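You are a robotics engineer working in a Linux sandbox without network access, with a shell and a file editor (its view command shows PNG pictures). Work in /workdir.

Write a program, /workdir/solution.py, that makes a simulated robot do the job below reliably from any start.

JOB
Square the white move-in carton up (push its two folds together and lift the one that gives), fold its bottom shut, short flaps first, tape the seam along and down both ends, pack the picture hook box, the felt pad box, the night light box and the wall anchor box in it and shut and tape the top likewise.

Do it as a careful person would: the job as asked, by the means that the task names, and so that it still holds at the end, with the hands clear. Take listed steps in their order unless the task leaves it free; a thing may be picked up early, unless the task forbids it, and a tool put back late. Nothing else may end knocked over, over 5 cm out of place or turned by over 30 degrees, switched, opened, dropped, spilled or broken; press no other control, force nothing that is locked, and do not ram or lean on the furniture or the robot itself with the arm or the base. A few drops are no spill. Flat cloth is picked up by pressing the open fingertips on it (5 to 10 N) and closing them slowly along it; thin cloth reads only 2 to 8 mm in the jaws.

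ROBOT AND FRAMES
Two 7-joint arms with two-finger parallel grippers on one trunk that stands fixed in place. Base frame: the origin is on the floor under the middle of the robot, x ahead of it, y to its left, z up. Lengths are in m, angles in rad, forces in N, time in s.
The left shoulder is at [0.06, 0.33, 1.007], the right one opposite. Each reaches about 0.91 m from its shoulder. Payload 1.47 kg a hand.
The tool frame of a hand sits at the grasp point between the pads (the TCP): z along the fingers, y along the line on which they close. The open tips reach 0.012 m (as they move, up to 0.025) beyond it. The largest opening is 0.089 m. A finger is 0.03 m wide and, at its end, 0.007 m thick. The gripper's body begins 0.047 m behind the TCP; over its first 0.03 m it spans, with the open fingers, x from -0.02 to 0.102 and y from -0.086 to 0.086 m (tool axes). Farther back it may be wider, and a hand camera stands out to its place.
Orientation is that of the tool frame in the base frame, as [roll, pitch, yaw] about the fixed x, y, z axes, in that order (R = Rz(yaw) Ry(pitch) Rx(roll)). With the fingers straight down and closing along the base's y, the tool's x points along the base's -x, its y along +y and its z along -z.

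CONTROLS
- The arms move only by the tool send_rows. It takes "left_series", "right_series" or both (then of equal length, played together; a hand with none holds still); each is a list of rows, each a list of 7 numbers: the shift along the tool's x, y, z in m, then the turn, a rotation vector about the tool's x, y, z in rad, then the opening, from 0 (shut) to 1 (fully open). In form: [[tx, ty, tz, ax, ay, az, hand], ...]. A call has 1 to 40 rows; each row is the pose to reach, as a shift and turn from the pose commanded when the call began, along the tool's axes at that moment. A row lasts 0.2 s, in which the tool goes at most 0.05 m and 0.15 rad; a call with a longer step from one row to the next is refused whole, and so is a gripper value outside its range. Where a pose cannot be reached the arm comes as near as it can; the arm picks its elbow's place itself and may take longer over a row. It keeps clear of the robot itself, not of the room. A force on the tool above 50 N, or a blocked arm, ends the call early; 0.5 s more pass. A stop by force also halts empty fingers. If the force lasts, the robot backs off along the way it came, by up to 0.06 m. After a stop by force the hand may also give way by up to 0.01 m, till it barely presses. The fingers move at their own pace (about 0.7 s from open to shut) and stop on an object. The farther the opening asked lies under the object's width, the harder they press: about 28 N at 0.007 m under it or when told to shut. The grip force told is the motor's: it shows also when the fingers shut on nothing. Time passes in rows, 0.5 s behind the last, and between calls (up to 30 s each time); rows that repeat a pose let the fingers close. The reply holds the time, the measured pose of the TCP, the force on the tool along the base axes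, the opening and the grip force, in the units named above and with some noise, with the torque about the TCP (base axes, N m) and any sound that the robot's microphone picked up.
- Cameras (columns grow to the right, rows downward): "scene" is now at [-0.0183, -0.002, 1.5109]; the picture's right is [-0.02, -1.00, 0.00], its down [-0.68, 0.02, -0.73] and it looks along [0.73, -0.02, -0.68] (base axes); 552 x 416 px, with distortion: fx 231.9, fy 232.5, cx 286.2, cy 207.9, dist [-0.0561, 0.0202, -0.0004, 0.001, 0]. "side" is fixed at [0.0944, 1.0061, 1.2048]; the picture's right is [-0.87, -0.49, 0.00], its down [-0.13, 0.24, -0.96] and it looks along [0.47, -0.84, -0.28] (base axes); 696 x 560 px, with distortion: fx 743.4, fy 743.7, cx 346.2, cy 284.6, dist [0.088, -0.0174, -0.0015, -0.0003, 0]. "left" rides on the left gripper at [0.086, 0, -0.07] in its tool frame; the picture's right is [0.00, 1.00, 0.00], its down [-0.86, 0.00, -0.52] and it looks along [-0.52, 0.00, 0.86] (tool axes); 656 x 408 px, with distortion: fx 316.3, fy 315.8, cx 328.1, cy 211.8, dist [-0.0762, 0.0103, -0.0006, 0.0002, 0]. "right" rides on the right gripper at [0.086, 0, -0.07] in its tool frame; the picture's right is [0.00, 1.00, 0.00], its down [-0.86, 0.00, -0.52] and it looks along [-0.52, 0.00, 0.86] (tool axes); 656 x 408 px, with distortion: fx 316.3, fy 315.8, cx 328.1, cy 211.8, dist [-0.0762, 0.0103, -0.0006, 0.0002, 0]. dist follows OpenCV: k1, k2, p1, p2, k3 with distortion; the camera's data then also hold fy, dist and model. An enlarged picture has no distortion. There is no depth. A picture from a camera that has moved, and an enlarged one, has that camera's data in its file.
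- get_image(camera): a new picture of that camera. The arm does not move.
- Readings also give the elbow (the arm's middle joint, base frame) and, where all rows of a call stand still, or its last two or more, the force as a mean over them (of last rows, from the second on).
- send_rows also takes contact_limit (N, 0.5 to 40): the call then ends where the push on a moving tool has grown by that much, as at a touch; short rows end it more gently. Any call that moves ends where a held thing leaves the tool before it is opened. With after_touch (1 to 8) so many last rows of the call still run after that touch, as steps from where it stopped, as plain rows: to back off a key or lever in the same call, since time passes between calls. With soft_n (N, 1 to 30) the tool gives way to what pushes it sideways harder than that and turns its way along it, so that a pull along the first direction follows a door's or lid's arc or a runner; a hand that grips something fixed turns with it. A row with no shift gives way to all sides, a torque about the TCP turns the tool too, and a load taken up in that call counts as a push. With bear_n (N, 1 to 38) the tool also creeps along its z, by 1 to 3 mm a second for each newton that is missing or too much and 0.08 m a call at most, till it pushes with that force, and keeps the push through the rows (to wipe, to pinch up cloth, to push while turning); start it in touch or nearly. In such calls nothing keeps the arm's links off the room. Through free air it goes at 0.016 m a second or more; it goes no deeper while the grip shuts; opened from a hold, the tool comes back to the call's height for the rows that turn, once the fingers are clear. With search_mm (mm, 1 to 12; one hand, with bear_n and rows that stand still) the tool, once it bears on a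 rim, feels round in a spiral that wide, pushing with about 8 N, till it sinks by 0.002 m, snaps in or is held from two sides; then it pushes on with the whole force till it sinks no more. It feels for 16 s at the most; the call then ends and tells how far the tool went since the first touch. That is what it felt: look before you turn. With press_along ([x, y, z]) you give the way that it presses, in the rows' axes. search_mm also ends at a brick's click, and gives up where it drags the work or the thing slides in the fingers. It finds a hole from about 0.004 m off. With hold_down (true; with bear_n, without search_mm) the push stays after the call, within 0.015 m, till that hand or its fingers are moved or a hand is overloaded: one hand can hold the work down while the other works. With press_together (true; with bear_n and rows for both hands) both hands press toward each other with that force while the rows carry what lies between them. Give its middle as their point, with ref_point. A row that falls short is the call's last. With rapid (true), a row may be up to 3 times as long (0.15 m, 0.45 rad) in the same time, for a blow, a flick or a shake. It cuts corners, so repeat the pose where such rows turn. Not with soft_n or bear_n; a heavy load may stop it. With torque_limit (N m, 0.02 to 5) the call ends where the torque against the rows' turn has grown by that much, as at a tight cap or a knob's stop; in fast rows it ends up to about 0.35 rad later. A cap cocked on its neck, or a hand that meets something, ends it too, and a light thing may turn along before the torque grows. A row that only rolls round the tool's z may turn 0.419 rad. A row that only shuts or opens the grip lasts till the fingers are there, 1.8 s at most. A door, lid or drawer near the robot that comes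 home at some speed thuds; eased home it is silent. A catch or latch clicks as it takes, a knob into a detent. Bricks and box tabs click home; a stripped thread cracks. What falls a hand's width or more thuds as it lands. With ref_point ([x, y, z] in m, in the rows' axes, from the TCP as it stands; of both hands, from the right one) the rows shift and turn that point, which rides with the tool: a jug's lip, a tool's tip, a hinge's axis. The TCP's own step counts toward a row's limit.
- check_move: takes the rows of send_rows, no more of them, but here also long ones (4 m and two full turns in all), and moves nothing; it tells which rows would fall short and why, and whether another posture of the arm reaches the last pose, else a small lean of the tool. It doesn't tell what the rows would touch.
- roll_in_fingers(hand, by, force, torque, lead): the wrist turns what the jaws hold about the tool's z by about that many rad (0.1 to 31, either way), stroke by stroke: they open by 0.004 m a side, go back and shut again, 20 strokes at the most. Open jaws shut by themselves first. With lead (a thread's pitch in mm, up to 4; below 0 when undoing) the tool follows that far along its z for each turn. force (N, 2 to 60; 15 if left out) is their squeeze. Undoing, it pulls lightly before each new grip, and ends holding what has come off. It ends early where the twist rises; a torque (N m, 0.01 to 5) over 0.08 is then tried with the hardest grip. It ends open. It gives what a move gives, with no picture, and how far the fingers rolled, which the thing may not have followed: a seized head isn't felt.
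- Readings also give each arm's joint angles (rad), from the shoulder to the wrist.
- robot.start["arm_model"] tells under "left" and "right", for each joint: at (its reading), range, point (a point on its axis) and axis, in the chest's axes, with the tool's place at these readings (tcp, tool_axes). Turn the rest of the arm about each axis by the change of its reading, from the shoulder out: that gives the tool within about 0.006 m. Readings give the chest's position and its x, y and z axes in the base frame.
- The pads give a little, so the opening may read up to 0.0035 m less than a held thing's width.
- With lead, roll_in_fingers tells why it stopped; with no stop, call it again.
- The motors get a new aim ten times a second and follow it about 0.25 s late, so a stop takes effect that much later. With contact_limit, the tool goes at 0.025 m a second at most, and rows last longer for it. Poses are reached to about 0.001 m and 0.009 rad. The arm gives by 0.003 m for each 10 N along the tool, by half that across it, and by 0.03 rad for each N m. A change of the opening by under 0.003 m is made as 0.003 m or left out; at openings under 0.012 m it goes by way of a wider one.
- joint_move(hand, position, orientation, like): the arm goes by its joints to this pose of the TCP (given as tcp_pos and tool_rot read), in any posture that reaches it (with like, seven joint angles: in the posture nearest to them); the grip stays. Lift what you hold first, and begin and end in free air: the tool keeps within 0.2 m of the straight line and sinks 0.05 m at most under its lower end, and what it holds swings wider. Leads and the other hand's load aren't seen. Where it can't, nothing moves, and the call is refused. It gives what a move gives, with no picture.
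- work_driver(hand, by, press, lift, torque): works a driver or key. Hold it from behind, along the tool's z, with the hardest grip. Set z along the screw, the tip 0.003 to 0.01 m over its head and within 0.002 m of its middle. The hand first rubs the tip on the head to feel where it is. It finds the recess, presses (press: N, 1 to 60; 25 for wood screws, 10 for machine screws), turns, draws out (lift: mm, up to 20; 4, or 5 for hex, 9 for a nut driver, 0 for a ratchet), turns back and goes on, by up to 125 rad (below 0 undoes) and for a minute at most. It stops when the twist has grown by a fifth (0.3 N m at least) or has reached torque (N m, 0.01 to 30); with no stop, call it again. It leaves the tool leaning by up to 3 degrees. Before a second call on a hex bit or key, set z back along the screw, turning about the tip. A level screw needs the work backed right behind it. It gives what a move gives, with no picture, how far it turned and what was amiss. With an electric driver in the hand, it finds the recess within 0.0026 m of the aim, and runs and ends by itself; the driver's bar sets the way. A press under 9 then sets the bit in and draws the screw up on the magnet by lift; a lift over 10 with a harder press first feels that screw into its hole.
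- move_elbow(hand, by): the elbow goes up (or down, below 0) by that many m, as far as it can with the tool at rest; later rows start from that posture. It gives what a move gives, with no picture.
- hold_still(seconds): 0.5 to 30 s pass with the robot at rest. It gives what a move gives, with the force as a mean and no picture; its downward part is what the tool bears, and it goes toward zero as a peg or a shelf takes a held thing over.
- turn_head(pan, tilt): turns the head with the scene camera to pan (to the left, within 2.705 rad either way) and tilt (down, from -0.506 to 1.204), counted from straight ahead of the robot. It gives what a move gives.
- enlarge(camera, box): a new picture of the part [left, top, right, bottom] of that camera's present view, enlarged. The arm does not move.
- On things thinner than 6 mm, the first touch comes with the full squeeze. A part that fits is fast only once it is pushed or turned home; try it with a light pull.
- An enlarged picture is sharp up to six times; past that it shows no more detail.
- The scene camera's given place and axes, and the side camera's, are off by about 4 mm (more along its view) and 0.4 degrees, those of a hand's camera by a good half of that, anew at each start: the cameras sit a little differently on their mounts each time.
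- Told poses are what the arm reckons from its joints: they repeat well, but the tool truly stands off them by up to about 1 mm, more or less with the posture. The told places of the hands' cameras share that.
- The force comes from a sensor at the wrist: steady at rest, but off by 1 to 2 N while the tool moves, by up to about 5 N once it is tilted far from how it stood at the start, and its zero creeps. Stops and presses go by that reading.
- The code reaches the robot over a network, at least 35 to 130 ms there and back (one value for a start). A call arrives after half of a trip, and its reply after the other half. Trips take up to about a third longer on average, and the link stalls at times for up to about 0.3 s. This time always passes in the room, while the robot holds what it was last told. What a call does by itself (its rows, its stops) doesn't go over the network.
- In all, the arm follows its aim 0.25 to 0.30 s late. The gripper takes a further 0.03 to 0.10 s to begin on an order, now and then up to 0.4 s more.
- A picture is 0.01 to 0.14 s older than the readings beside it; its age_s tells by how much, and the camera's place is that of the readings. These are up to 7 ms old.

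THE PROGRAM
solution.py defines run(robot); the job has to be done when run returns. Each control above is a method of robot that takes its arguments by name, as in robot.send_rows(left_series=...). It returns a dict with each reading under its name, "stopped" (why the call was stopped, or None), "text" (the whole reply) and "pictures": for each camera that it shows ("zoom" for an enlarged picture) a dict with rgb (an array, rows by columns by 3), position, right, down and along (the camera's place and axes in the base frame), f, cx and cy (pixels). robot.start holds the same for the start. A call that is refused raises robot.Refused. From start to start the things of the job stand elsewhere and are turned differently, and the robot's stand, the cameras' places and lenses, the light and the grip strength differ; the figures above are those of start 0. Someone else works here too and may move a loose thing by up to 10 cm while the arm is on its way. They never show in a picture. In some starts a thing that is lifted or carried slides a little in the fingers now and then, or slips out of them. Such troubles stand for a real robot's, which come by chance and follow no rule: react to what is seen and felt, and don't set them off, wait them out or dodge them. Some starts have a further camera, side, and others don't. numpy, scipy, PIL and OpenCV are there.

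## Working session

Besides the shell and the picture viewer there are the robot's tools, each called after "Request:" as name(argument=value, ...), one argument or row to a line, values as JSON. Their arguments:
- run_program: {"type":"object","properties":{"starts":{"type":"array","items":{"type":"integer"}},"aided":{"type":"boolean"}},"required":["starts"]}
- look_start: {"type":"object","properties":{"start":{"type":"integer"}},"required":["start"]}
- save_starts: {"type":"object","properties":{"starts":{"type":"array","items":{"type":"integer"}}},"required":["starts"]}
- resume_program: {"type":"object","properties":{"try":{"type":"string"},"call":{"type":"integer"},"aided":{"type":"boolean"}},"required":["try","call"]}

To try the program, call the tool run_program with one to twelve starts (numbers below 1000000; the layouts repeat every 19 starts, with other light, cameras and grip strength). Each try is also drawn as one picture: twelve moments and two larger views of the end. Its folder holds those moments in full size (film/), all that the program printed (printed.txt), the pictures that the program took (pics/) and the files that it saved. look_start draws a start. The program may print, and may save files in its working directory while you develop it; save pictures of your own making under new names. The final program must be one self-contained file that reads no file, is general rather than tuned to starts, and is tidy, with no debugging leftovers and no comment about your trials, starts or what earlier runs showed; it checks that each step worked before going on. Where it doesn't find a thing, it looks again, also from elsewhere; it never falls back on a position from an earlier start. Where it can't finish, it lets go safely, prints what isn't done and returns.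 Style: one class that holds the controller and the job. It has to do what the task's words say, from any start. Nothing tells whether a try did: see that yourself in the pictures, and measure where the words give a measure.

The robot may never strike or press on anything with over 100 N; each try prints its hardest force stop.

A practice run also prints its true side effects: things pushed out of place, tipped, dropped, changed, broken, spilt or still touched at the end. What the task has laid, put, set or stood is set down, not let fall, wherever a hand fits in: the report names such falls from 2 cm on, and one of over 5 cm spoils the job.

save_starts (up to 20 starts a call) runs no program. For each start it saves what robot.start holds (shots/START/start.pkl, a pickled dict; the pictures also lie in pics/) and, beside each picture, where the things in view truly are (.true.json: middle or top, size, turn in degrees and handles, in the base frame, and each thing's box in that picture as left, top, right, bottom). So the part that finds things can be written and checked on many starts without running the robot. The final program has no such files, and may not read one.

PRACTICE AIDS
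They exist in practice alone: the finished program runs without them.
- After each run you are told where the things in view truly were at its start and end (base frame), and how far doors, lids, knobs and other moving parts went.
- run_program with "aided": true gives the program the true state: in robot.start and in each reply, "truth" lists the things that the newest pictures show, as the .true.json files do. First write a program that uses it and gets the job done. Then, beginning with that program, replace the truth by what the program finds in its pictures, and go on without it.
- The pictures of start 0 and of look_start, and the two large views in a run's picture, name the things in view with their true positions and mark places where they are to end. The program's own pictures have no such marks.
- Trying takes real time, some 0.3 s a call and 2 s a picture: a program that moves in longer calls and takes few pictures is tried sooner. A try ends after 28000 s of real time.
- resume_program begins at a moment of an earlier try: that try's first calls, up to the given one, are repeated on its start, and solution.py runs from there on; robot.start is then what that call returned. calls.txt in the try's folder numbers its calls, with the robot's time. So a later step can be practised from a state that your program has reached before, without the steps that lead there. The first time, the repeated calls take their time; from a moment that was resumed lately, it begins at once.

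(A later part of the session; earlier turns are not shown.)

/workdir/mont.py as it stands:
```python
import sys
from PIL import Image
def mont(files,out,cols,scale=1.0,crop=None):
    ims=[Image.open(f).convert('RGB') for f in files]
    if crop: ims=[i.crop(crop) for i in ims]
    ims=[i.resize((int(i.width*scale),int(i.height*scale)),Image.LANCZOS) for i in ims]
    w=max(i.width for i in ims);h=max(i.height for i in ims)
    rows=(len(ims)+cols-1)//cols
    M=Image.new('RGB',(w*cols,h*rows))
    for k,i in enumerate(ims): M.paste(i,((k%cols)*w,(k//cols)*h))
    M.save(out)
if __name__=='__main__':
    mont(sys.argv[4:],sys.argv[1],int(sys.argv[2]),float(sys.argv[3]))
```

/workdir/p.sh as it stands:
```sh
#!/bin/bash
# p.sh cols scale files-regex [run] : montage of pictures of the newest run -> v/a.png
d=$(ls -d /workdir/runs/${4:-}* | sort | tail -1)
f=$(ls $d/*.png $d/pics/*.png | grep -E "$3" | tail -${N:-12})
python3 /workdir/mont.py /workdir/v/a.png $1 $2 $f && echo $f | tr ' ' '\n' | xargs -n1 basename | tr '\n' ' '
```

View /workdir/runs/069_start4/film.png

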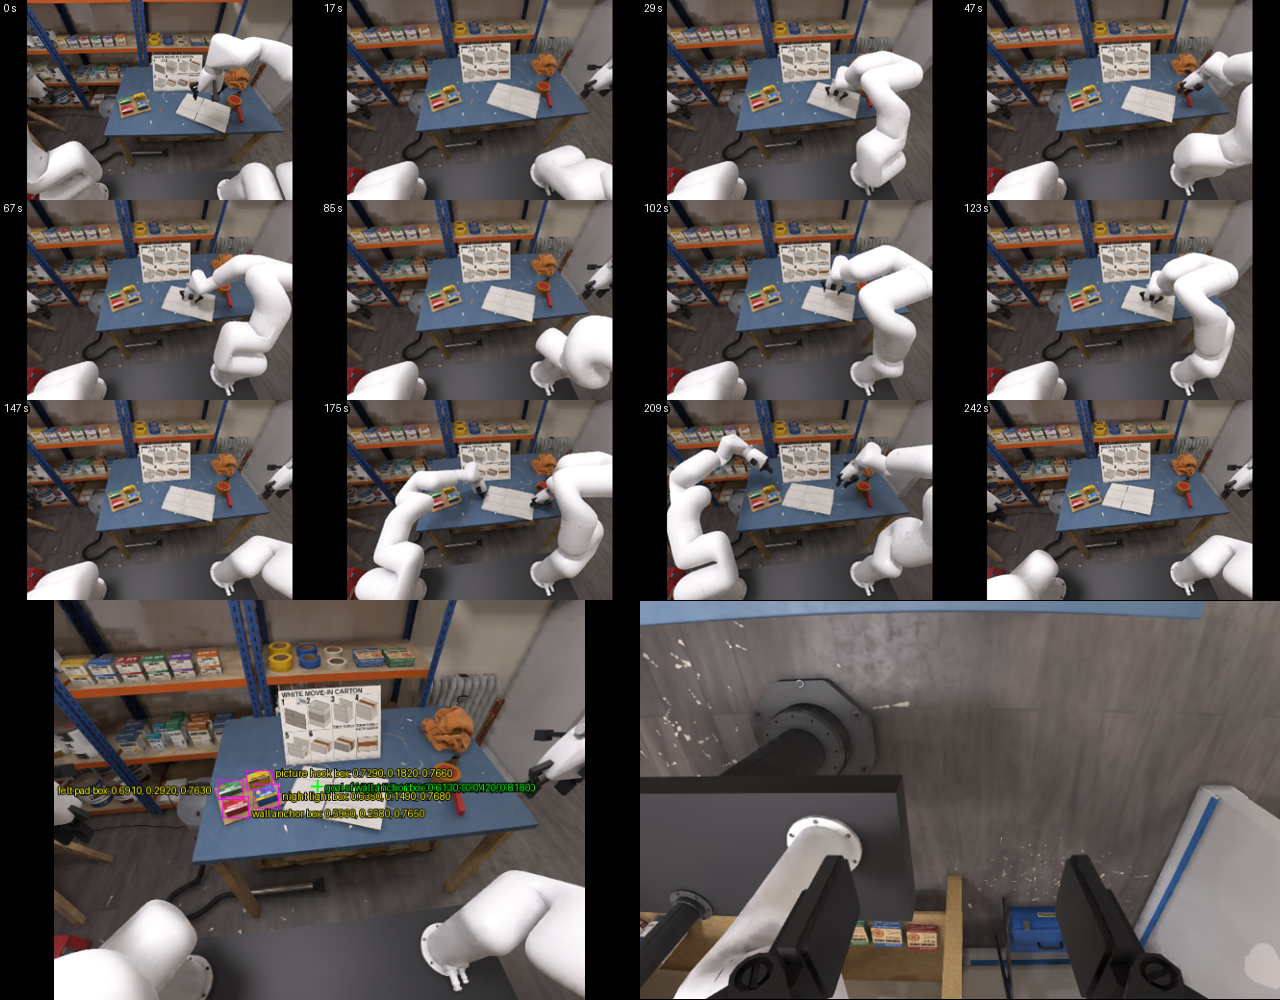

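```bash
cd /workdir && for r in 069_start1 069_start2 069_start3 066_start5 066_start7; do echo $r; sed -n '/=== s01/,/=== s02/p' runs/$r/log.txt | grep -v '  fit' | grep -E ' L.* R.*w0|lw=|spot|C=' | cut -c1-175 | tail -14 | head -11; done; sed -n '/=== s02/,/=== s05/p' runs/069_start3/log.txt | grep -v '  fit' | cut -c1-190 | grep -E 'lw=|==='
```

```text
069_start1
23 R0.581,-0.286,0.767 F-1.9,2.0,-5.2 | C=0.588,-0.213,0.742/-94/0
24 R0.578,-0.285,0.780 F0.2,0.2,0.4 | C=0.587,-0.212,0.742/-95/0
34 L0.581,-0.091,0.766 F1.2,-8.8,-4.7 R0.551,-0.455,0.779 F-0.1,6.7,0.4 w0.0512 | C=0.588,-0.214,0.742/-95/0
35 L0.581,-0.091,0.766 F0.8,-8.2,-4.3 R0.552,-0.453,0.800 F-0.2,7.2,0.1 w0.0512 | C=0.588,-0.214,0.748/-95/3
36 L0.581,-0.091,0.766 F0.9,-8.5,-4.5 R0.552,-0.450,0.824 F0.2,9.4,-0.7 w0.0516 | C=0.588,-0.213,0.755/-95/7
37 L0.582,-0.088,0.765 F1.0,-9.2,-4.3 R0.554,-0.439,0.858 F0.1,14.1,-2.8 w0.0528 | C=0.589,-0.208,0.765/-94/12
38 L0.581,-0.088,0.769 F0.3,-7.5,1.7 R0.557,-0.397,0.890 F0.7,7.0,-5.6 w0.0512 | C=0.587,-0.214,0.744/-94/1 lw=54
39 L0.580,-0.085,0.781 F0.1,-4.4,3.5 R0.561,-0.348,0.909 F-0.7,4.0,-6.9 w0.0516 | C=0.587,-0.217,0.754/-94/6 lw=82
40 L0.580,-0.078,0.794 F0.2,-1.6,1.4 R0.563,-0.307,0.909 F-0.2,1.5,-0.6 stopped in row 7 (right hand): the held thing left the tool; the commanded pose is now the measured one
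41 L0.581,-0.068,0.797 F1.1,-3.8,3.5 R0.567,-0.281,0.906 F-0.2,1.7,-6.9 w0.0516 | C=0.588,-0.214,0.743/-92/1 lw=102
42 L0.592,0.070,0.940 F0.4,-0.8,1.5 R0.569,-0.239,0.887 F0.0,0.4,-1.0 stopped in row 18 (right hand): the held thing left the tool; the commanded pose is now the measured one 
069_start2
21 R0.674,-0.226,0.766 F0.8,0.4,-4.9 | C=0.688,-0.151,0.743/-96/1
22 R0.674,-0.227,0.766 F1.0,0.3,-5.3 | C=0.688,-0.151,0.742/-96/0
24 R0.679,-0.228,0.766 F2.3,-0.6,-6.1 | C=0.690,-0.150,0.742/-96/0
35 L0.677,-0.032,0.765 F-0.1,-7.2,-2.0 R0.644,-0.396,0.779 F0.2,6.4,0.3 w0.0511 | C=0.691,-0.155,0.742/-96/0
36 L0.677,-0.032,0.765 F0.0,-7.1,-2.1 R0.645,-0.394,0.800 F0.2,7.4,-0.1 w0.0511 | C=0.691,-0.154,0.748/-96/3
37 L0.677,-0.031,0.765 F0.1,-7.6,-2.2 R0.646,-0.391,0.823 F0.1,9.3,-0.8 w0.0517 | C=0.692,-0.154,0.755/-96/7
38 L0.677,-0.028,0.765 F1.2,-9.9,-2.7 R0.647,-0.381,0.856 F0.2,13.3,-2.7 w0.0524 | C=0.693,-0.148,0.765/-95/12 boar=0.664,0.172,0.744/56/0
39 L0.676,-0.028,0.769 F0.3,-7.6,1.4 R0.651,-0.338,0.891 F1.2,6.8,-5.6 w0.0511 | C=0.691,-0.156,0.744/-95/1 fbf=1 ftf=1 lw=54
40 L0.676,-0.026,0.781 F-0.1,-4.5,2.6 R0.655,-0.289,0.909 F0.1,4.1,-6.9 | C=0.690,-0.158,0.754/-95/6 lw=82
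41 L0.677,-0.017,0.796 F-0.2,-1.3,0.7 R0.658,-0.243,0.909 F0.0,1.6,-1.0 stopped in row 7 (right hand): the held thing left the tool; the commanded pose is now the measured one
42 L0.677,-0.009,0.797 F0.4,-2.2,1.1 R0.660,-0.220,0.905 F0.8,1.7,-5.4 | C=0.690,-0.155,0.743/-93/0 lw=104 hook=0.672,0.097,0.766/55/0
069_start3
  spot (0.6128,-0.3886,-79.0) -> (0.6100,-0.3686,-78.0) room 0.024 foot 0.064 reach [0.082 0.06  0.151 0.173 0.091 0.25 ]
23 R0.609,-0.370,0.766 F0.3,1.4,-3.8 | C=0.595,-0.304,0.742/-79/0
24 R0.607,-0.368,0.780 F0.6,-0.4,0.2 | C=0.595,-0.303,0.742/-79/0
34 L0.555,-0.185,0.765 F3.3,-11.4,-5.7 R0.623,-0.545,0.780 F-1.0,9.3,0.4 w0.0520 | C=0.597,-0.302,0.742/-80/0
35 L0.555,-0.185,0.765 F3.0,-11.2,-5.7 R0.623,-0.544,0.802 F-0.8,9.6,-0.1 w0.0520 | C=0.597,-0.302,0.748/-80/3
36 L0.555,-0.185,0.765 F3.5,-11.7,-5.8 R0.621,-0.541,0.826 F-1.1,12.6,-1.4 w0.0528 | C=0.596,-0.301,0.756/-80/7
37 L0.556,-0.182,0.765 F2.4,-11.7,-4.1 R0.619,-0.530,0.859 F-1.4,17.2,-3.7 w0.0536 | C=0.596,-0.296,0.765/-80/12
38 L0.554,-0.182,0.767 F0.7,-8.2,1.3 R0.613,-0.488,0.893 F0.1,8.3,-7.4 w0.0515 | C=0.597,-0.303,0.744/-80/1 fbf=1 lw=55
39 L0.552,-0.179,0.780 F-0.3,-4.9,1.1 R0.604,-0.439,0.912 F1.6,4.6,-10.9 w0.0528 | C=0.597,-0.305,0.753/-79/6 lw=85
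40 L0.548,-0.163,0.797 F-0.5,-2.0,1.7 R0.592,-0.373,0.907 F-0.3,2.3,-7.5 | C=0.599,-0.305,0.745/-79/2 lw=107
41 L0.520,-0.025,0.940 F-0.7,1.3,-0.3 R0.583,-0.333,0.884 F-0.3,-0.3,-2.0 stopped in row 18 (right hand): the held thing left the tool; the commanded pose is now the measured 
066_start5
  spot (0.6409,-0.2239,-86.1) -> (0.6400,-0.2239,-86.0) room 0.022 foot 0.078 reach [0.112 0.119 0.14  0.145 0.109 0.224]
38 L0.611,-0.028,0.765 F1.3,-8.1,-2.7 R0.631,-0.393,0.779 F0.0,7.3,0.2 w0.0516 | C=0.637,-0.150,0.742/-88/0
39 L0.611,-0.028,0.765 F0.9,-8.0,-2.3 R0.631,-0.391,0.800 F-0.1,7.9,-0.3 w0.0519 | C=0.638,-0.149,0.748/-88/3
40 L0.611,-0.028,0.765 F0.9,-8.9,-2.7 R0.631,-0.387,0.824 F0.1,10.0,-1.0 w0.0525 | C=0.638,-0.148,0.755/-88/7
41 L0.612,-0.024,0.765 F0.9,-11.0,-3.3 R0.631,-0.376,0.857 F0.1,14.1,-3.1 w0.0537 | C=0.638,-0.143,0.765/-88/12
42 L0.610,-0.024,0.768 F-0.2,-8.2,0.6 R0.630,-0.335,0.891 F-0.8,7.5,-5.8 w0.0519 | C=0.638,-0.150,0.745/-88/2 lw=54
43 L0.609,-0.021,0.781 F0.8,-7.4,0.3 R0.627,-0.285,0.911 F-0.2,4.0,-8.4 | C=0.637,-0.153,0.754/-88/6 lw=85
44 L0.607,-0.006,0.798 F1.1,-4.3,1.1 R0.622,-0.217,0.904 F-1.4,1.7,-4.2 | C=0.637,-0.154,0.743/-88/1 lw=105
45 L0.600,0.087,0.892 F0.3,-2.0,-0.9 R0.619,-0.194,0.895 F-0.5,0.5,-1.6 stopped in row 12 (right hand): the held thing left the tool; the commanded pose is now the measured on
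46 L0.593,0.193,0.997 F1.0,-2.4,-1.0 R0.617,-0.163,0.870 F-0.5,-0.7,-2.3 | lw=132
48 R0.625,-0.279,0.955 F0.1,-0.1,-0.2 | C=0.636,-0.153,0.742/-89/0 lw=87
066_start7
26 R0.623,-0.256,0.766 F3.7,0.9,-7.1 | C=0.632,-0.179,0.742/-96/0
27 R0.611,-0.227,0.767 F-0.9,2.2,-5.2 | C=0.633,-0.152,0.744/-105/1
28 R0.609,-0.225,0.780 F0.5,-0.1,0.6 | C=0.632,-0.151,0.742/-105/0
38 L0.642,-0.031,0.765 F-0.8,-11.1,-3.6 R0.550,-0.389,0.780 F1.6,9.3,1.0 w0.0512 | C=0.632,-0.156,0.742/-105/0
39 L0.642,-0.031,0.765 F-1.0,-11.0,-3.5 R0.551,-0.388,0.800 F1.8,9.4,0.1 w0.0517 | C=0.632,-0.156,0.748/-105/3
40 L0.642,-0.031,0.765 F-0.8,-11.2,-3.2 R0.552,-0.385,0.824 F2.2,12.1,-0.8 w0.0521 | C=0.632,-0.155,0.755/-105/7
41 L0.643,-0.028,0.765 F-1.4,-12.5,-3.6 R0.556,-0.374,0.857 F3.0,16.5,-3.0 w0.0527 | C=0.634,-0.150,0.765/-104/12
42 L0.642,-0.029,0.768 F-0.8,-9.7,1.8 R0.567,-0.333,0.892 F3.2,8.2,-8.4 w0.0512 | C=0.631,-0.159,0.744/-104/1 ftf=1 lw=56
43 L0.642,-0.027,0.781 F-1.5,-5.8,1.6 R0.580,-0.285,0.913 F-0.7,4.0,-9.9 w0.0525 | C=0.630,-0.161,0.754/-104/6 lw=86
44 L0.646,-0.013,0.798 F-0.5,-2.4,2.1 R0.595,-0.220,0.908 F0.8,1.9,-6.4 | C=0.628,-0.160,0.748/-103/3 lw=109 boar=0.629,0.155,0.744/173/0
45 L0.690,0.160,0.975 F-0.6,0.2,0.4 R0.606,-0.170,0.876 F0.0,0.4,-1.0 stopped in row 23 (right hand): the held thing left the tool; the commanded pose is now the measured one 
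=== s02 call 46 t=77 carton (0.6119,-0.3736,-80.1) L-1.1,0.9,1.7,2.3,-0.4,0.4,0.7 R-0.6,0.8,0.2,0.8,0.1,1.8,-0.4
51 L0.581,-0.172,0.832 F3.0,-13.7,-3.2 R0.610,-0.444,0.826 F-2.1,12.9,-0.1 | C=0.600,-0.308,0.742/-81/0 lw=89
52 L0.572,-0.063,0.915 F1.3,-15.5,1.1 R0.598,-0.335,0.914 F-1.6,14.8,-0.4 | C=0.507,-0.204,0.901/-85/90 lw=88
=== s03 call 56 t=105 carton (0.5800,-0.2000,-85.0) L-0.6,-0.7,0.1,2.3,0.0,1.5,-0.6 R-0.4,0.3,0.2,1.4,0.4,1.5,1.2
60 R0.507,-0.204,0.991 F0.4,-0.7,-0.6 w0.0035 | C=0.507,-0.205,0.867/-86/90 fbf=0 lw=87
61 R0.572,-0.275,0.991 F0.4,-0.2,-0.6 w0.0035 | C=0.573,-0.275,0.867/-6/90 lw=81
=== s04 call 65 t=123 carton (0.5920,-0.2025,-6.9) L-0.6,-0.7,0.1,2.3,0.0,1.5,-0.6 R-0.1,0.5,0.4,1.3,-0.1,1.1,0.4
=== trouble75 call 75 t=151 carton (0.5860,-0.2195,-16.8) L0.4,0.4,0.7,1.5,-0.5,1.1,-2.0 R-0.1,0.5,0.3,1.2,-0.1,1.2,0.4
88 L0.459,-0.180,0.928 F2.2,-0.3,1.0 R0.703,-0.246,0.992 F-1.8,0.4,0.4 | C=0.570,-0.275,0.867/-6/90 lw=79 rbf=6
89 L0.453,-0.180,0.928 F9.3,-3.7,-0.7 R0.652,-0.233,0.964 F-0.7,3.4,-45.3 | C=0.561,-0.276,0.866/-7/90 kbf=-23 fbf=1 lw=78 rbf=65
91 L0.460,-0.180,0.927 F0.4,0.2,0.6 R0.687,-0.242,1.001 F-0.4,-0.1,0.4 | C=0.573,-0.277,0.866/-7/90 kbf=-11 ftf=1 lw=82 rbf=37
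93 L0.446,-0.176,0.991 F0.3,0.1,0.6 R0.721,-0.250,0.952 F-2.3,0.6,-24.9 | lw=81
94 L0.459,-0.180,0.991 F0.5,-0.2,0.0 R0.709,-0.248,0.951 F-10.5,1.3,-24.5 | C=0.562,-0.275,0.866/-7/90 ktf=1 lbf=3 lw=76
95 L0.524,-0.199,0.957 F13.6,-12.5,-30.6 R0.708,-0.255,0.937 F-11.3,8.5,-7.6 | C=0.563,-0.245,0.862/-4/88 kbf=-23 ktf=-8 fbf=-30 lbf=33 lw=31 rbf=26 rtf=-4
96 L0.526,-0.197,0.950 F12.1,-13.0,-25.9 | kbf=-24 ktf=-9 lbf=30 lw=28 rbf=27
97 L0.479,-0.184,0.999 F0.3,-0.4,0.3 R0.706,-0.246,0.937 F-4.5,0.8,-8.9 | C=0.559,-0.241,0.863/-1/88 kbf=-13 ktf=0 fbf=-31 ftf=-21 lbf=15 lw=55 rbf=24 rtf=-1
98 L0.446,-0.177,0.991 F0.0,0.5,-0.1 R0.717,-0.249,0.928 F-0.1,0.0,0.4 | C=0.555,-0.243,0.866/-4/90 kbf=-12 fbf=-13 lbf=14 lw=60 rbf=26
=== s05 call 99 t=227 carton (0.5880,-0.2145,-13.7) L0.4,0.4,0.7,1.5,-0.4,1.0,-2.2 R-0.2,0.5,0.4,1.3,-0.2,1.1,0.5
```

```bash
cd /workdir && sed -n '/=== s04/,/=== s05/p' runs/069_start3/log.txt | cut -c1-130 | head -75 | awk '/fit/{printf "%s %s %s %s; ", $2,$5,$7,""; next}{print ""; print}'; ls runs/069_start3/pics | head -70 | tr '\n' ' '
```

```text
=== s04 call 65 t=123 carton (0.5920,-0.2025,-6.9) L-0.6,-0.7,0.1,2.3,0.0,1.5,-0.6 R-0.1,0.5,0.4,1.3,-0.1,1.1,0.4

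66 L0.407,-0.009,1.055 F0.8,0.1,0.8 R0.723,-0.220,1.046 F-0.2,-0.1,-0.2 | 

67 L0.447,-0.182,1.045 F0.3,0.1,0.8 R0.724,-0.222,1.047 F0.3,0.0,-0.8 | 
44 (0.5810,-0.2185,-16.5) 0.61 ; 45 (0.5860,-0.2200,-16.7) 0.69 ; 46 (0.5860,-0.2190,-16.5) 0.68 ; 47 (0.5885,-0.2145,-14.2) 0.65 ; 48 (0.5935,-0.2080,-10.0) 0.58 ; 49 (0.5815,-0.2210,-17.8) 0.60 ; 50 (0.5905,-0.2210,-17.1) 0.64 ; 51 (0.5910,-0.2200,-16.9) 0.61 ; 52 (0.5905,-0.2145,-13.8) 0.67 ; 53 (0.5930,-0.2070,-9.5) 0.62 ; 54 (0.5829,-0.2207,-17.3) 0.65 ; 55 (0.5878,-0.2220,-17.3) 0.70 ; 56 (0.5899,-0.2199,-16.4) 0.72 ; 57 (0.5920,-0.2137,-12.8) 0.66 ; 58 (0.5934,-0.2095,-10.8) 0.61 ; 59 (0.5844,-0.2218,-17.7) 0.65 ; 60 (0.5906,-0.2231,-18.3) 0.71 ; 61 (0.5858,-0.2217,-18.3) 0.71 ; 62 (0.5851,-0.2210,-18.7) 0.71 ; 63 (0.5899,-0.2224,-18.7) 0.69 ; 
70 L0.446,-0.175,1.046 F0.4,0.1,0.5 R0.713,-0.261,1.047 F0.0,-0.3,-0.3 | 
64 (0.5755,-0.2035,-9.7) 0.61 ; 65 (0.5835,-0.2135,-13.7) 0.64 ; 66 (0.5885,-0.2150,-13.9) 0.72 ; 67 (0.5880,-0.2105,-11.8) 0.72 ; 68 (0.5935,-0.2045,-7.9) 0.72 ; 69 (0.5830,-0.2135,-13.9) 0.60 ; 70 (0.5830,-0.2060,-10.3) 0.62 ; 71 (0.5920,-0.2155,-14.1) 0.67 ; 72 (0.5935,-0.2080,-10.1) 0.66 ; 73 (0.5940,-0.2060,-8.7) 0.66 ; 74 (0.5958,-0.2172,-14.1) 0.65 ; 75 (0.5895,-0.2158,-14.1) 0.72 ; 76 (0.5888,-0.2151,-14.1) 0.76 ; 77 (0.5902,-0.2068,-9.6) 0.75 ; 78 (0.5937,-0.2039,-7.6) 0.75 ; 79 (0.5839,-0.2035,-8.6) 0.63 ; 80 (0.5839,-0.2063,-10.2) 0.68 ; 81 (0.5922,-0.2159,-14.5) 0.69 ; 82 (0.5942,-0.2083,-10.2) 0.71 ; 83 (0.5963,-0.2042,-7.6) 0.67 ; 
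73 L0.448,-0.181,1.045 F0.5,0.0,0.4 R0.725,-0.225,1.046 F0.0,-0.3,-0.2 | 
84 (0.5800,-0.2180,-16.3) 0.58 ; 85 (0.5870,-0.2210,-17.2) 0.67 ; 86 (0.5860,-0.2195,-16.8) 0.69 ; 87 (0.5890,-0.2140,-13.7) 0.68 ; 88 (0.5935,-0.2075,-9.5) 0.58 ; 89 (0.5835,-0.2190,-16.4) 0.59 ; 90 (0.5905,-0.2215,-17.4) 0.60 ; 91 (0.5910,-0.2185,-16.0) 0.65 ; 92 (0.5930,-0.2100,-11.4) 0.58 ; 93 (0.5945,-0.2050,-8.1) 0.59 ; 94 (0.5823,-0.2192,-16.4) 0.68 ; 95 (0.5872,-0.2205,-16.7) 0.72 ; 96 (0.5893,-0.2205,-16.7) 0.73 ; 97 (0.5865,-0.2191,-17.0) 0.71 ; 98 (0.5935,-0.2073,-9.5) 0.66 ; 99 (0.5832,-0.2203,-17.0) 0.67 ; 100 (0.5908,-0.2210,-17.0) 0.68 ; 101 (0.5908,-0.2216,-17.7) 0.69 ; 102 (0.5866,-0.2196,-17.3) 0.71 ; 103 (0.5907,-0.2203,-17.3) 0.67 ; 
!! Trouble: the carton does not stay in its place

  where attempt:1529 fold_short_flaps:1128 hover:831

=== trouble75 call 75 t=151 carton (0.5860,-0.2195,-16.8) L0.4,0.4,0.7,1.5,-0.5,1.1,-2.0 R-0.1,0.5,0.3,1.2,-0.1,1.2,0.4

76 R0.725,-0.226,1.046 F-0.1,-0.2,-0.2 | 

77 R0.725,-0.226,1.106 F0.0,-0.4,-0.2 | 

78 R0.299,-0.559,1.080 F0.1,-0.6,-0.5 | 

79 L0.448,-0.181,1.045 F0.4,0.2,0.5 | 

80 L0.448,-0.182,1.106 F0.4,0.3,0.4 | 

81 L0.339,0.296,1.087 F0.5,-0.1,1.0 | 

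82 L0.299,0.470,1.081 F0.8,-0.1,1.1 | 
000_left.json 000_left.png 000_right.json 000_right.png 000_scene.json 000_scene.png 000_side.json 000_side.png 005_scene.json 005_scene.png 006_zoom.json 006_zoom.png 007_zoom.json 007_zoom.png 009_right.json 009_right.png 012_zoom.json 012_zoom.png 013_zoom.json 013_zoom.png 014_zoom.json 014_zoom.png 015_scene.json 015_scene.png 016_zoom.json 016_zoom.png 017_zoom.json 017_zoom.png 020_zoom.json 020_zoom.png 030_zoom.json 030_zoom.png 033_zoom.json 033_zoom.png 057_zoom.json 057_zoom.png 058_zoom.json 058_zoom.png 073_zoom.json 073_zoom.png 081_zoom.json 081_zoom.png 085_zoom.json 085_zoom.png 086_zoom.json 086_zoom.png 089_zoom.json 089_zoom.png 090_zoom.json 090_zoom.png 093_zoom.json 093_zoom.png 094_zoom.json 094_zoom.png 107_zoom.json 107_zoom.png 108_zoom.json 108_zoom.png 126_zoom.json 126_zoom.png 127_zoom.json 127_zoom.png 139_zoom.json 139_zoom.png 140_zoom.json 140_zoom.png 152_zoom.json 152_zoom.png 153_zoom.json 153_zoom.png 
```

```bash
cd /workdir && ./p.sh 3 1 'fit_0(43|45|46|48|56|78)' 069_start3
```

```text
fit_043.png fit_045.png fit_046.png fit_048.png fit_056.png fit_078.png 
```

View /workdir/v/a.png

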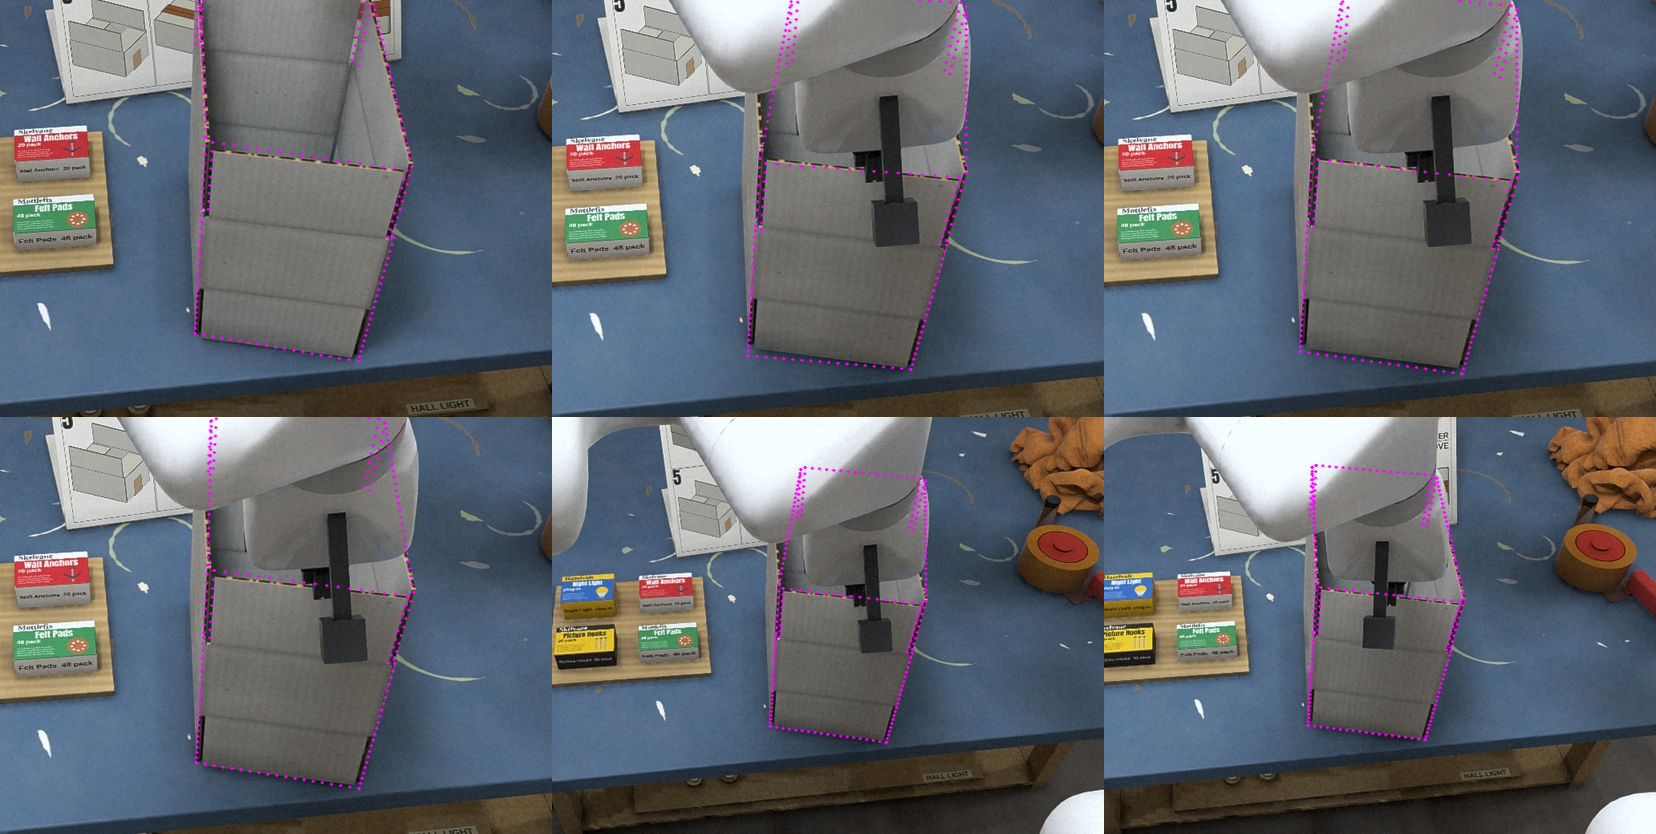

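```bash
cd /workdir && for r in 069_start1 069_start2 069_start3 066_start5 066_start7 065_start* 064_start*; do [ -d runs/$r ] || continue; echo -n "$r: "; sed -n '/=== s01/,/=== s07/p' runs/$r/log.txt | grep -oE '=== s0[0-9]| lw=[0-9]+' | sed 's/=== //;s/ lw=//' | tr '\n' ' '; echo; done; sed -n '/=== s01/,/=== s03/p' runs/069_start3/log.txt | grep -v '  fit' | cut -c1-170 | tail -18;  sed -n '/=== s04/,/=== s06/p' runs/069_start1/log.txt | grep -v '  fit' | cut -c1-170 | grep -v '| $'
```

```text
069_start1: s01 54 82 91 102 122 131 85 s02 90 91 90 s03 88 78 s04 77 80 81 83 82 86 87 s05 88 s06 87 88 89 88 s07 
069_start2: s01 54 82 94 104 129 132 87 s02 90 89 s03 79 s04 78 87 86 87 s05 s06 89 88 s07 
069_start3: s01 55 85 107 125 133 88 s02 89 88 s03 87 81 s04 79 78 82 81 76 31 28 55 60 s05 68 s06 69 68 49 31 32 26 60 55 44 32 33 26 60 
066_start5: s01 54 85 105 115 132 87 s02 90 89 s03 79 s04 87 88 87 s05 88 s06 87 88 87 88 s07 
066_start7: s01 56 86 109 130 133 88 s02 90 89 88 s03 80 s04 87 88 s05 s06 87 88 87 88 s07 
064_start*: 
41 L0.520,-0.025,0.940 F-0.7,1.3,-0.3 R0.583,-0.333,0.884 F-0.3,-0.3,-2.0 stopped in row 18 (right hand): the held thing left the tool; the commanded pose is now the meas
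42 L0.509,0.032,0.998 F-1.0,0.9,-0.6 R0.579,-0.318,0.870 F0.1,-0.3,-1.9 | lw=133
43 | 
44 R0.602,-0.431,0.955 F0.1,0.1,-0.2 | lw=88
45 R0.625,-0.549,1.015 F0.2,0.0,-0.1 | 
=== s02 call 46 t=77 carton (0.6119,-0.3736,-80.1) L-1.1,0.9,1.7,2.3,-0.4,0.4,0.7 R-0.6,0.8,0.2,0.8,0.1,1.8,-0.4
  spot (0.5800,-0.1600,-14.0) -> (0.5800,-0.2000,-6.0) room 0.030 foot 0.026 reach [0.096 0.085 0.12  0.017 0.031 0.087 0.082 0.183 0.116 0.073 0.098 0.104]
  spot (0.5800,-0.2000,-80.0) -> (0.5800,-0.2000,-85.0) room 0.027 foot 0.042 reach [0.136 0.028 0.181]
48 L0.570,-0.137,1.003 F-0.5,0.0,-0.2 R0.619,-0.472,0.997 F0.2,0.6,0.3 | 
49 L0.571,-0.142,0.933 F-0.4,0.2,-0.3 R0.616,-0.468,0.923 F0.1,0.7,0.3 | 
50 L0.573,-0.146,0.833 F-0.1,0.2,-0.6 R0.616,-0.463,0.824 F0.2,0.7,0.2 | 
51 L0.581,-0.172,0.832 F3.0,-13.7,-3.2 R0.610,-0.444,0.826 F-2.1,12.9,-0.1 | C=0.600,-0.308,0.742/-81/0 lw=89
52 L0.572,-0.063,0.915 F1.3,-15.5,1.1 R0.598,-0.335,0.914 F-1.6,14.8,-0.4 | C=0.507,-0.204,0.901/-85/90 lw=88
53 L0.572,-0.063,0.888 F1.3,-14.6,0.9 R0.599,-0.335,0.888 F-1.7,14.0,-0.3 | C=0.507,-0.204,0.875/-85/90
54 L0.566,-0.040,0.882 F0.0,0.1,0.4 R0.601,-0.358,0.878 F-0.4,-0.8,-0.7 | C=0.504,-0.205,0.866/-83/90
55 L0.564,-0.025,1.053 F-0.2,0.0,0.4 R0.595,-0.373,1.050 F0.0,-0.5,-0.5 | 
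56 L0.299,0.470,1.079 F0.4,-0.3,1.0 | 
=== s03 call 56 t=105 carton (0.5800,-0.2000,-85.0) L-0.6,-0.7,0.1,2.3,0.0,1.5,-0.6 R-0.4,0.3,0.2,1.4,0.4,1.5,1.2
=== s04 call 68 t=131 carton (0.5885,-0.1615,-3.2) L-0.2,-0.7,-0.2,2.3,-0.2,1.5,-0.3 R0.4,0.5,-0.2,1.3,0.2,1.2,0.2
80 L0.457,-0.148,0.927 F2.6,0.3,-1.2 R0.706,-0.197,0.992 F-1.1,0.3,-0.4 | C=0.572,-0.238,0.866/-2/90 lw=77 rbf=4
81 L0.453,-0.148,0.928 F8.8,-1.9,-2.2 R0.652,-0.188,0.962 F0.8,2.8,-41.7 | C=0.569,-0.240,0.866/-3/90 kbf=-18 fbf=1 lw=80 rbf=66
82 | C=0.569,-0.239,0.866/-3/90 fbf=2 lw=81 rbf=67
83 L0.458,-0.148,0.927 F0.8,0.9,-0.3 R0.689,-0.194,1.001 F0.3,-0.2,0.7 | C=0.579,-0.240,0.866/-3/90 kbf=-8 ktf=1 fbf=1 lw=83 rbf=38
85 L0.444,-0.145,0.991 F0.8,0.8,-0.5 R0.720,-0.199,0.928 F-0.1,-0.1,0.8 | C=0.578,-0.245,0.866/-5/90 fbf=0
86 L0.457,-0.148,0.991 F2.0,-0.1,0.0 R0.705,-0.196,0.928 F-1.9,0.5,0.0 | C=0.567,-0.243,0.867/-5/90 lbf=5 lw=82
87 L0.525,-0.162,0.950 F9.1,-5.1,-23.4 R0.708,-0.202,0.930 F-9.0,4.4,0.4 | C=0.575,-0.249,0.866/-6/90 ktf=-1 fbf=-7 lbf=79 lw=86
88 L0.528,-0.159,0.931 F0.4,-0.7,-2.9 R0.706,-0.196,0.929 F-2.4,0.6,-1.2 | C=0.573,-0.245,0.866/-5/90 ktf=1 fbf=-1 lbf=104 lw=87
89 L0.478,-0.152,0.999 F0.0,-0.1,0.1 R0.705,-0.196,0.929 F0.1,0.0,0.5 | C=0.569,-0.245,0.866/-5/90 lbf=60
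=== s05 call 91 t=204 carton (0.5880,-0.1730,-9.7) L0.7,0.2,0.2,1.7,-0.2,0.9,-2.2 R0.4,0.5,-0.3,1.3,0.2,1.1,0.3
98 L0.496,-0.157,0.975 F-0.3,-0.2,0.0 R0.651,-0.191,0.981 F1.4,-0.3,-2.4 | C=0.580,-0.246,0.872/-4/90 rbf=60
99 L0.505,-0.158,0.897 F-3.1,0.0,-2.2 R0.649,-0.191,0.897 F1.7,-1.3,-2.8 | C=0.580,-0.246,0.866/-4/90 fbf=-3 ftf=0 lbf=164 lw=88 rbf=142
100 | C=0.580,-0.247,0.866/-4/90 ftf=1 lbf=166
101 L0.483,-0.155,1.034 F-0.3,-0.1,0.3 R0.660,-0.193,1.036 F0.0,-0.2,0.6 | C=0.578,-0.248,0.866/-4/90 fbf=-2 lbf=101 rbf=86
=== s06 call 101 t=232 carton (0.5770,-0.1750,-10.6) L0.7,0.3,0.2,1.6,-0.2,0.9,-2.3 R0.4,0.3,-0.3,1.6,0.1,1.0,0.4bash: [: runs/065_start11: binary operator expected
```

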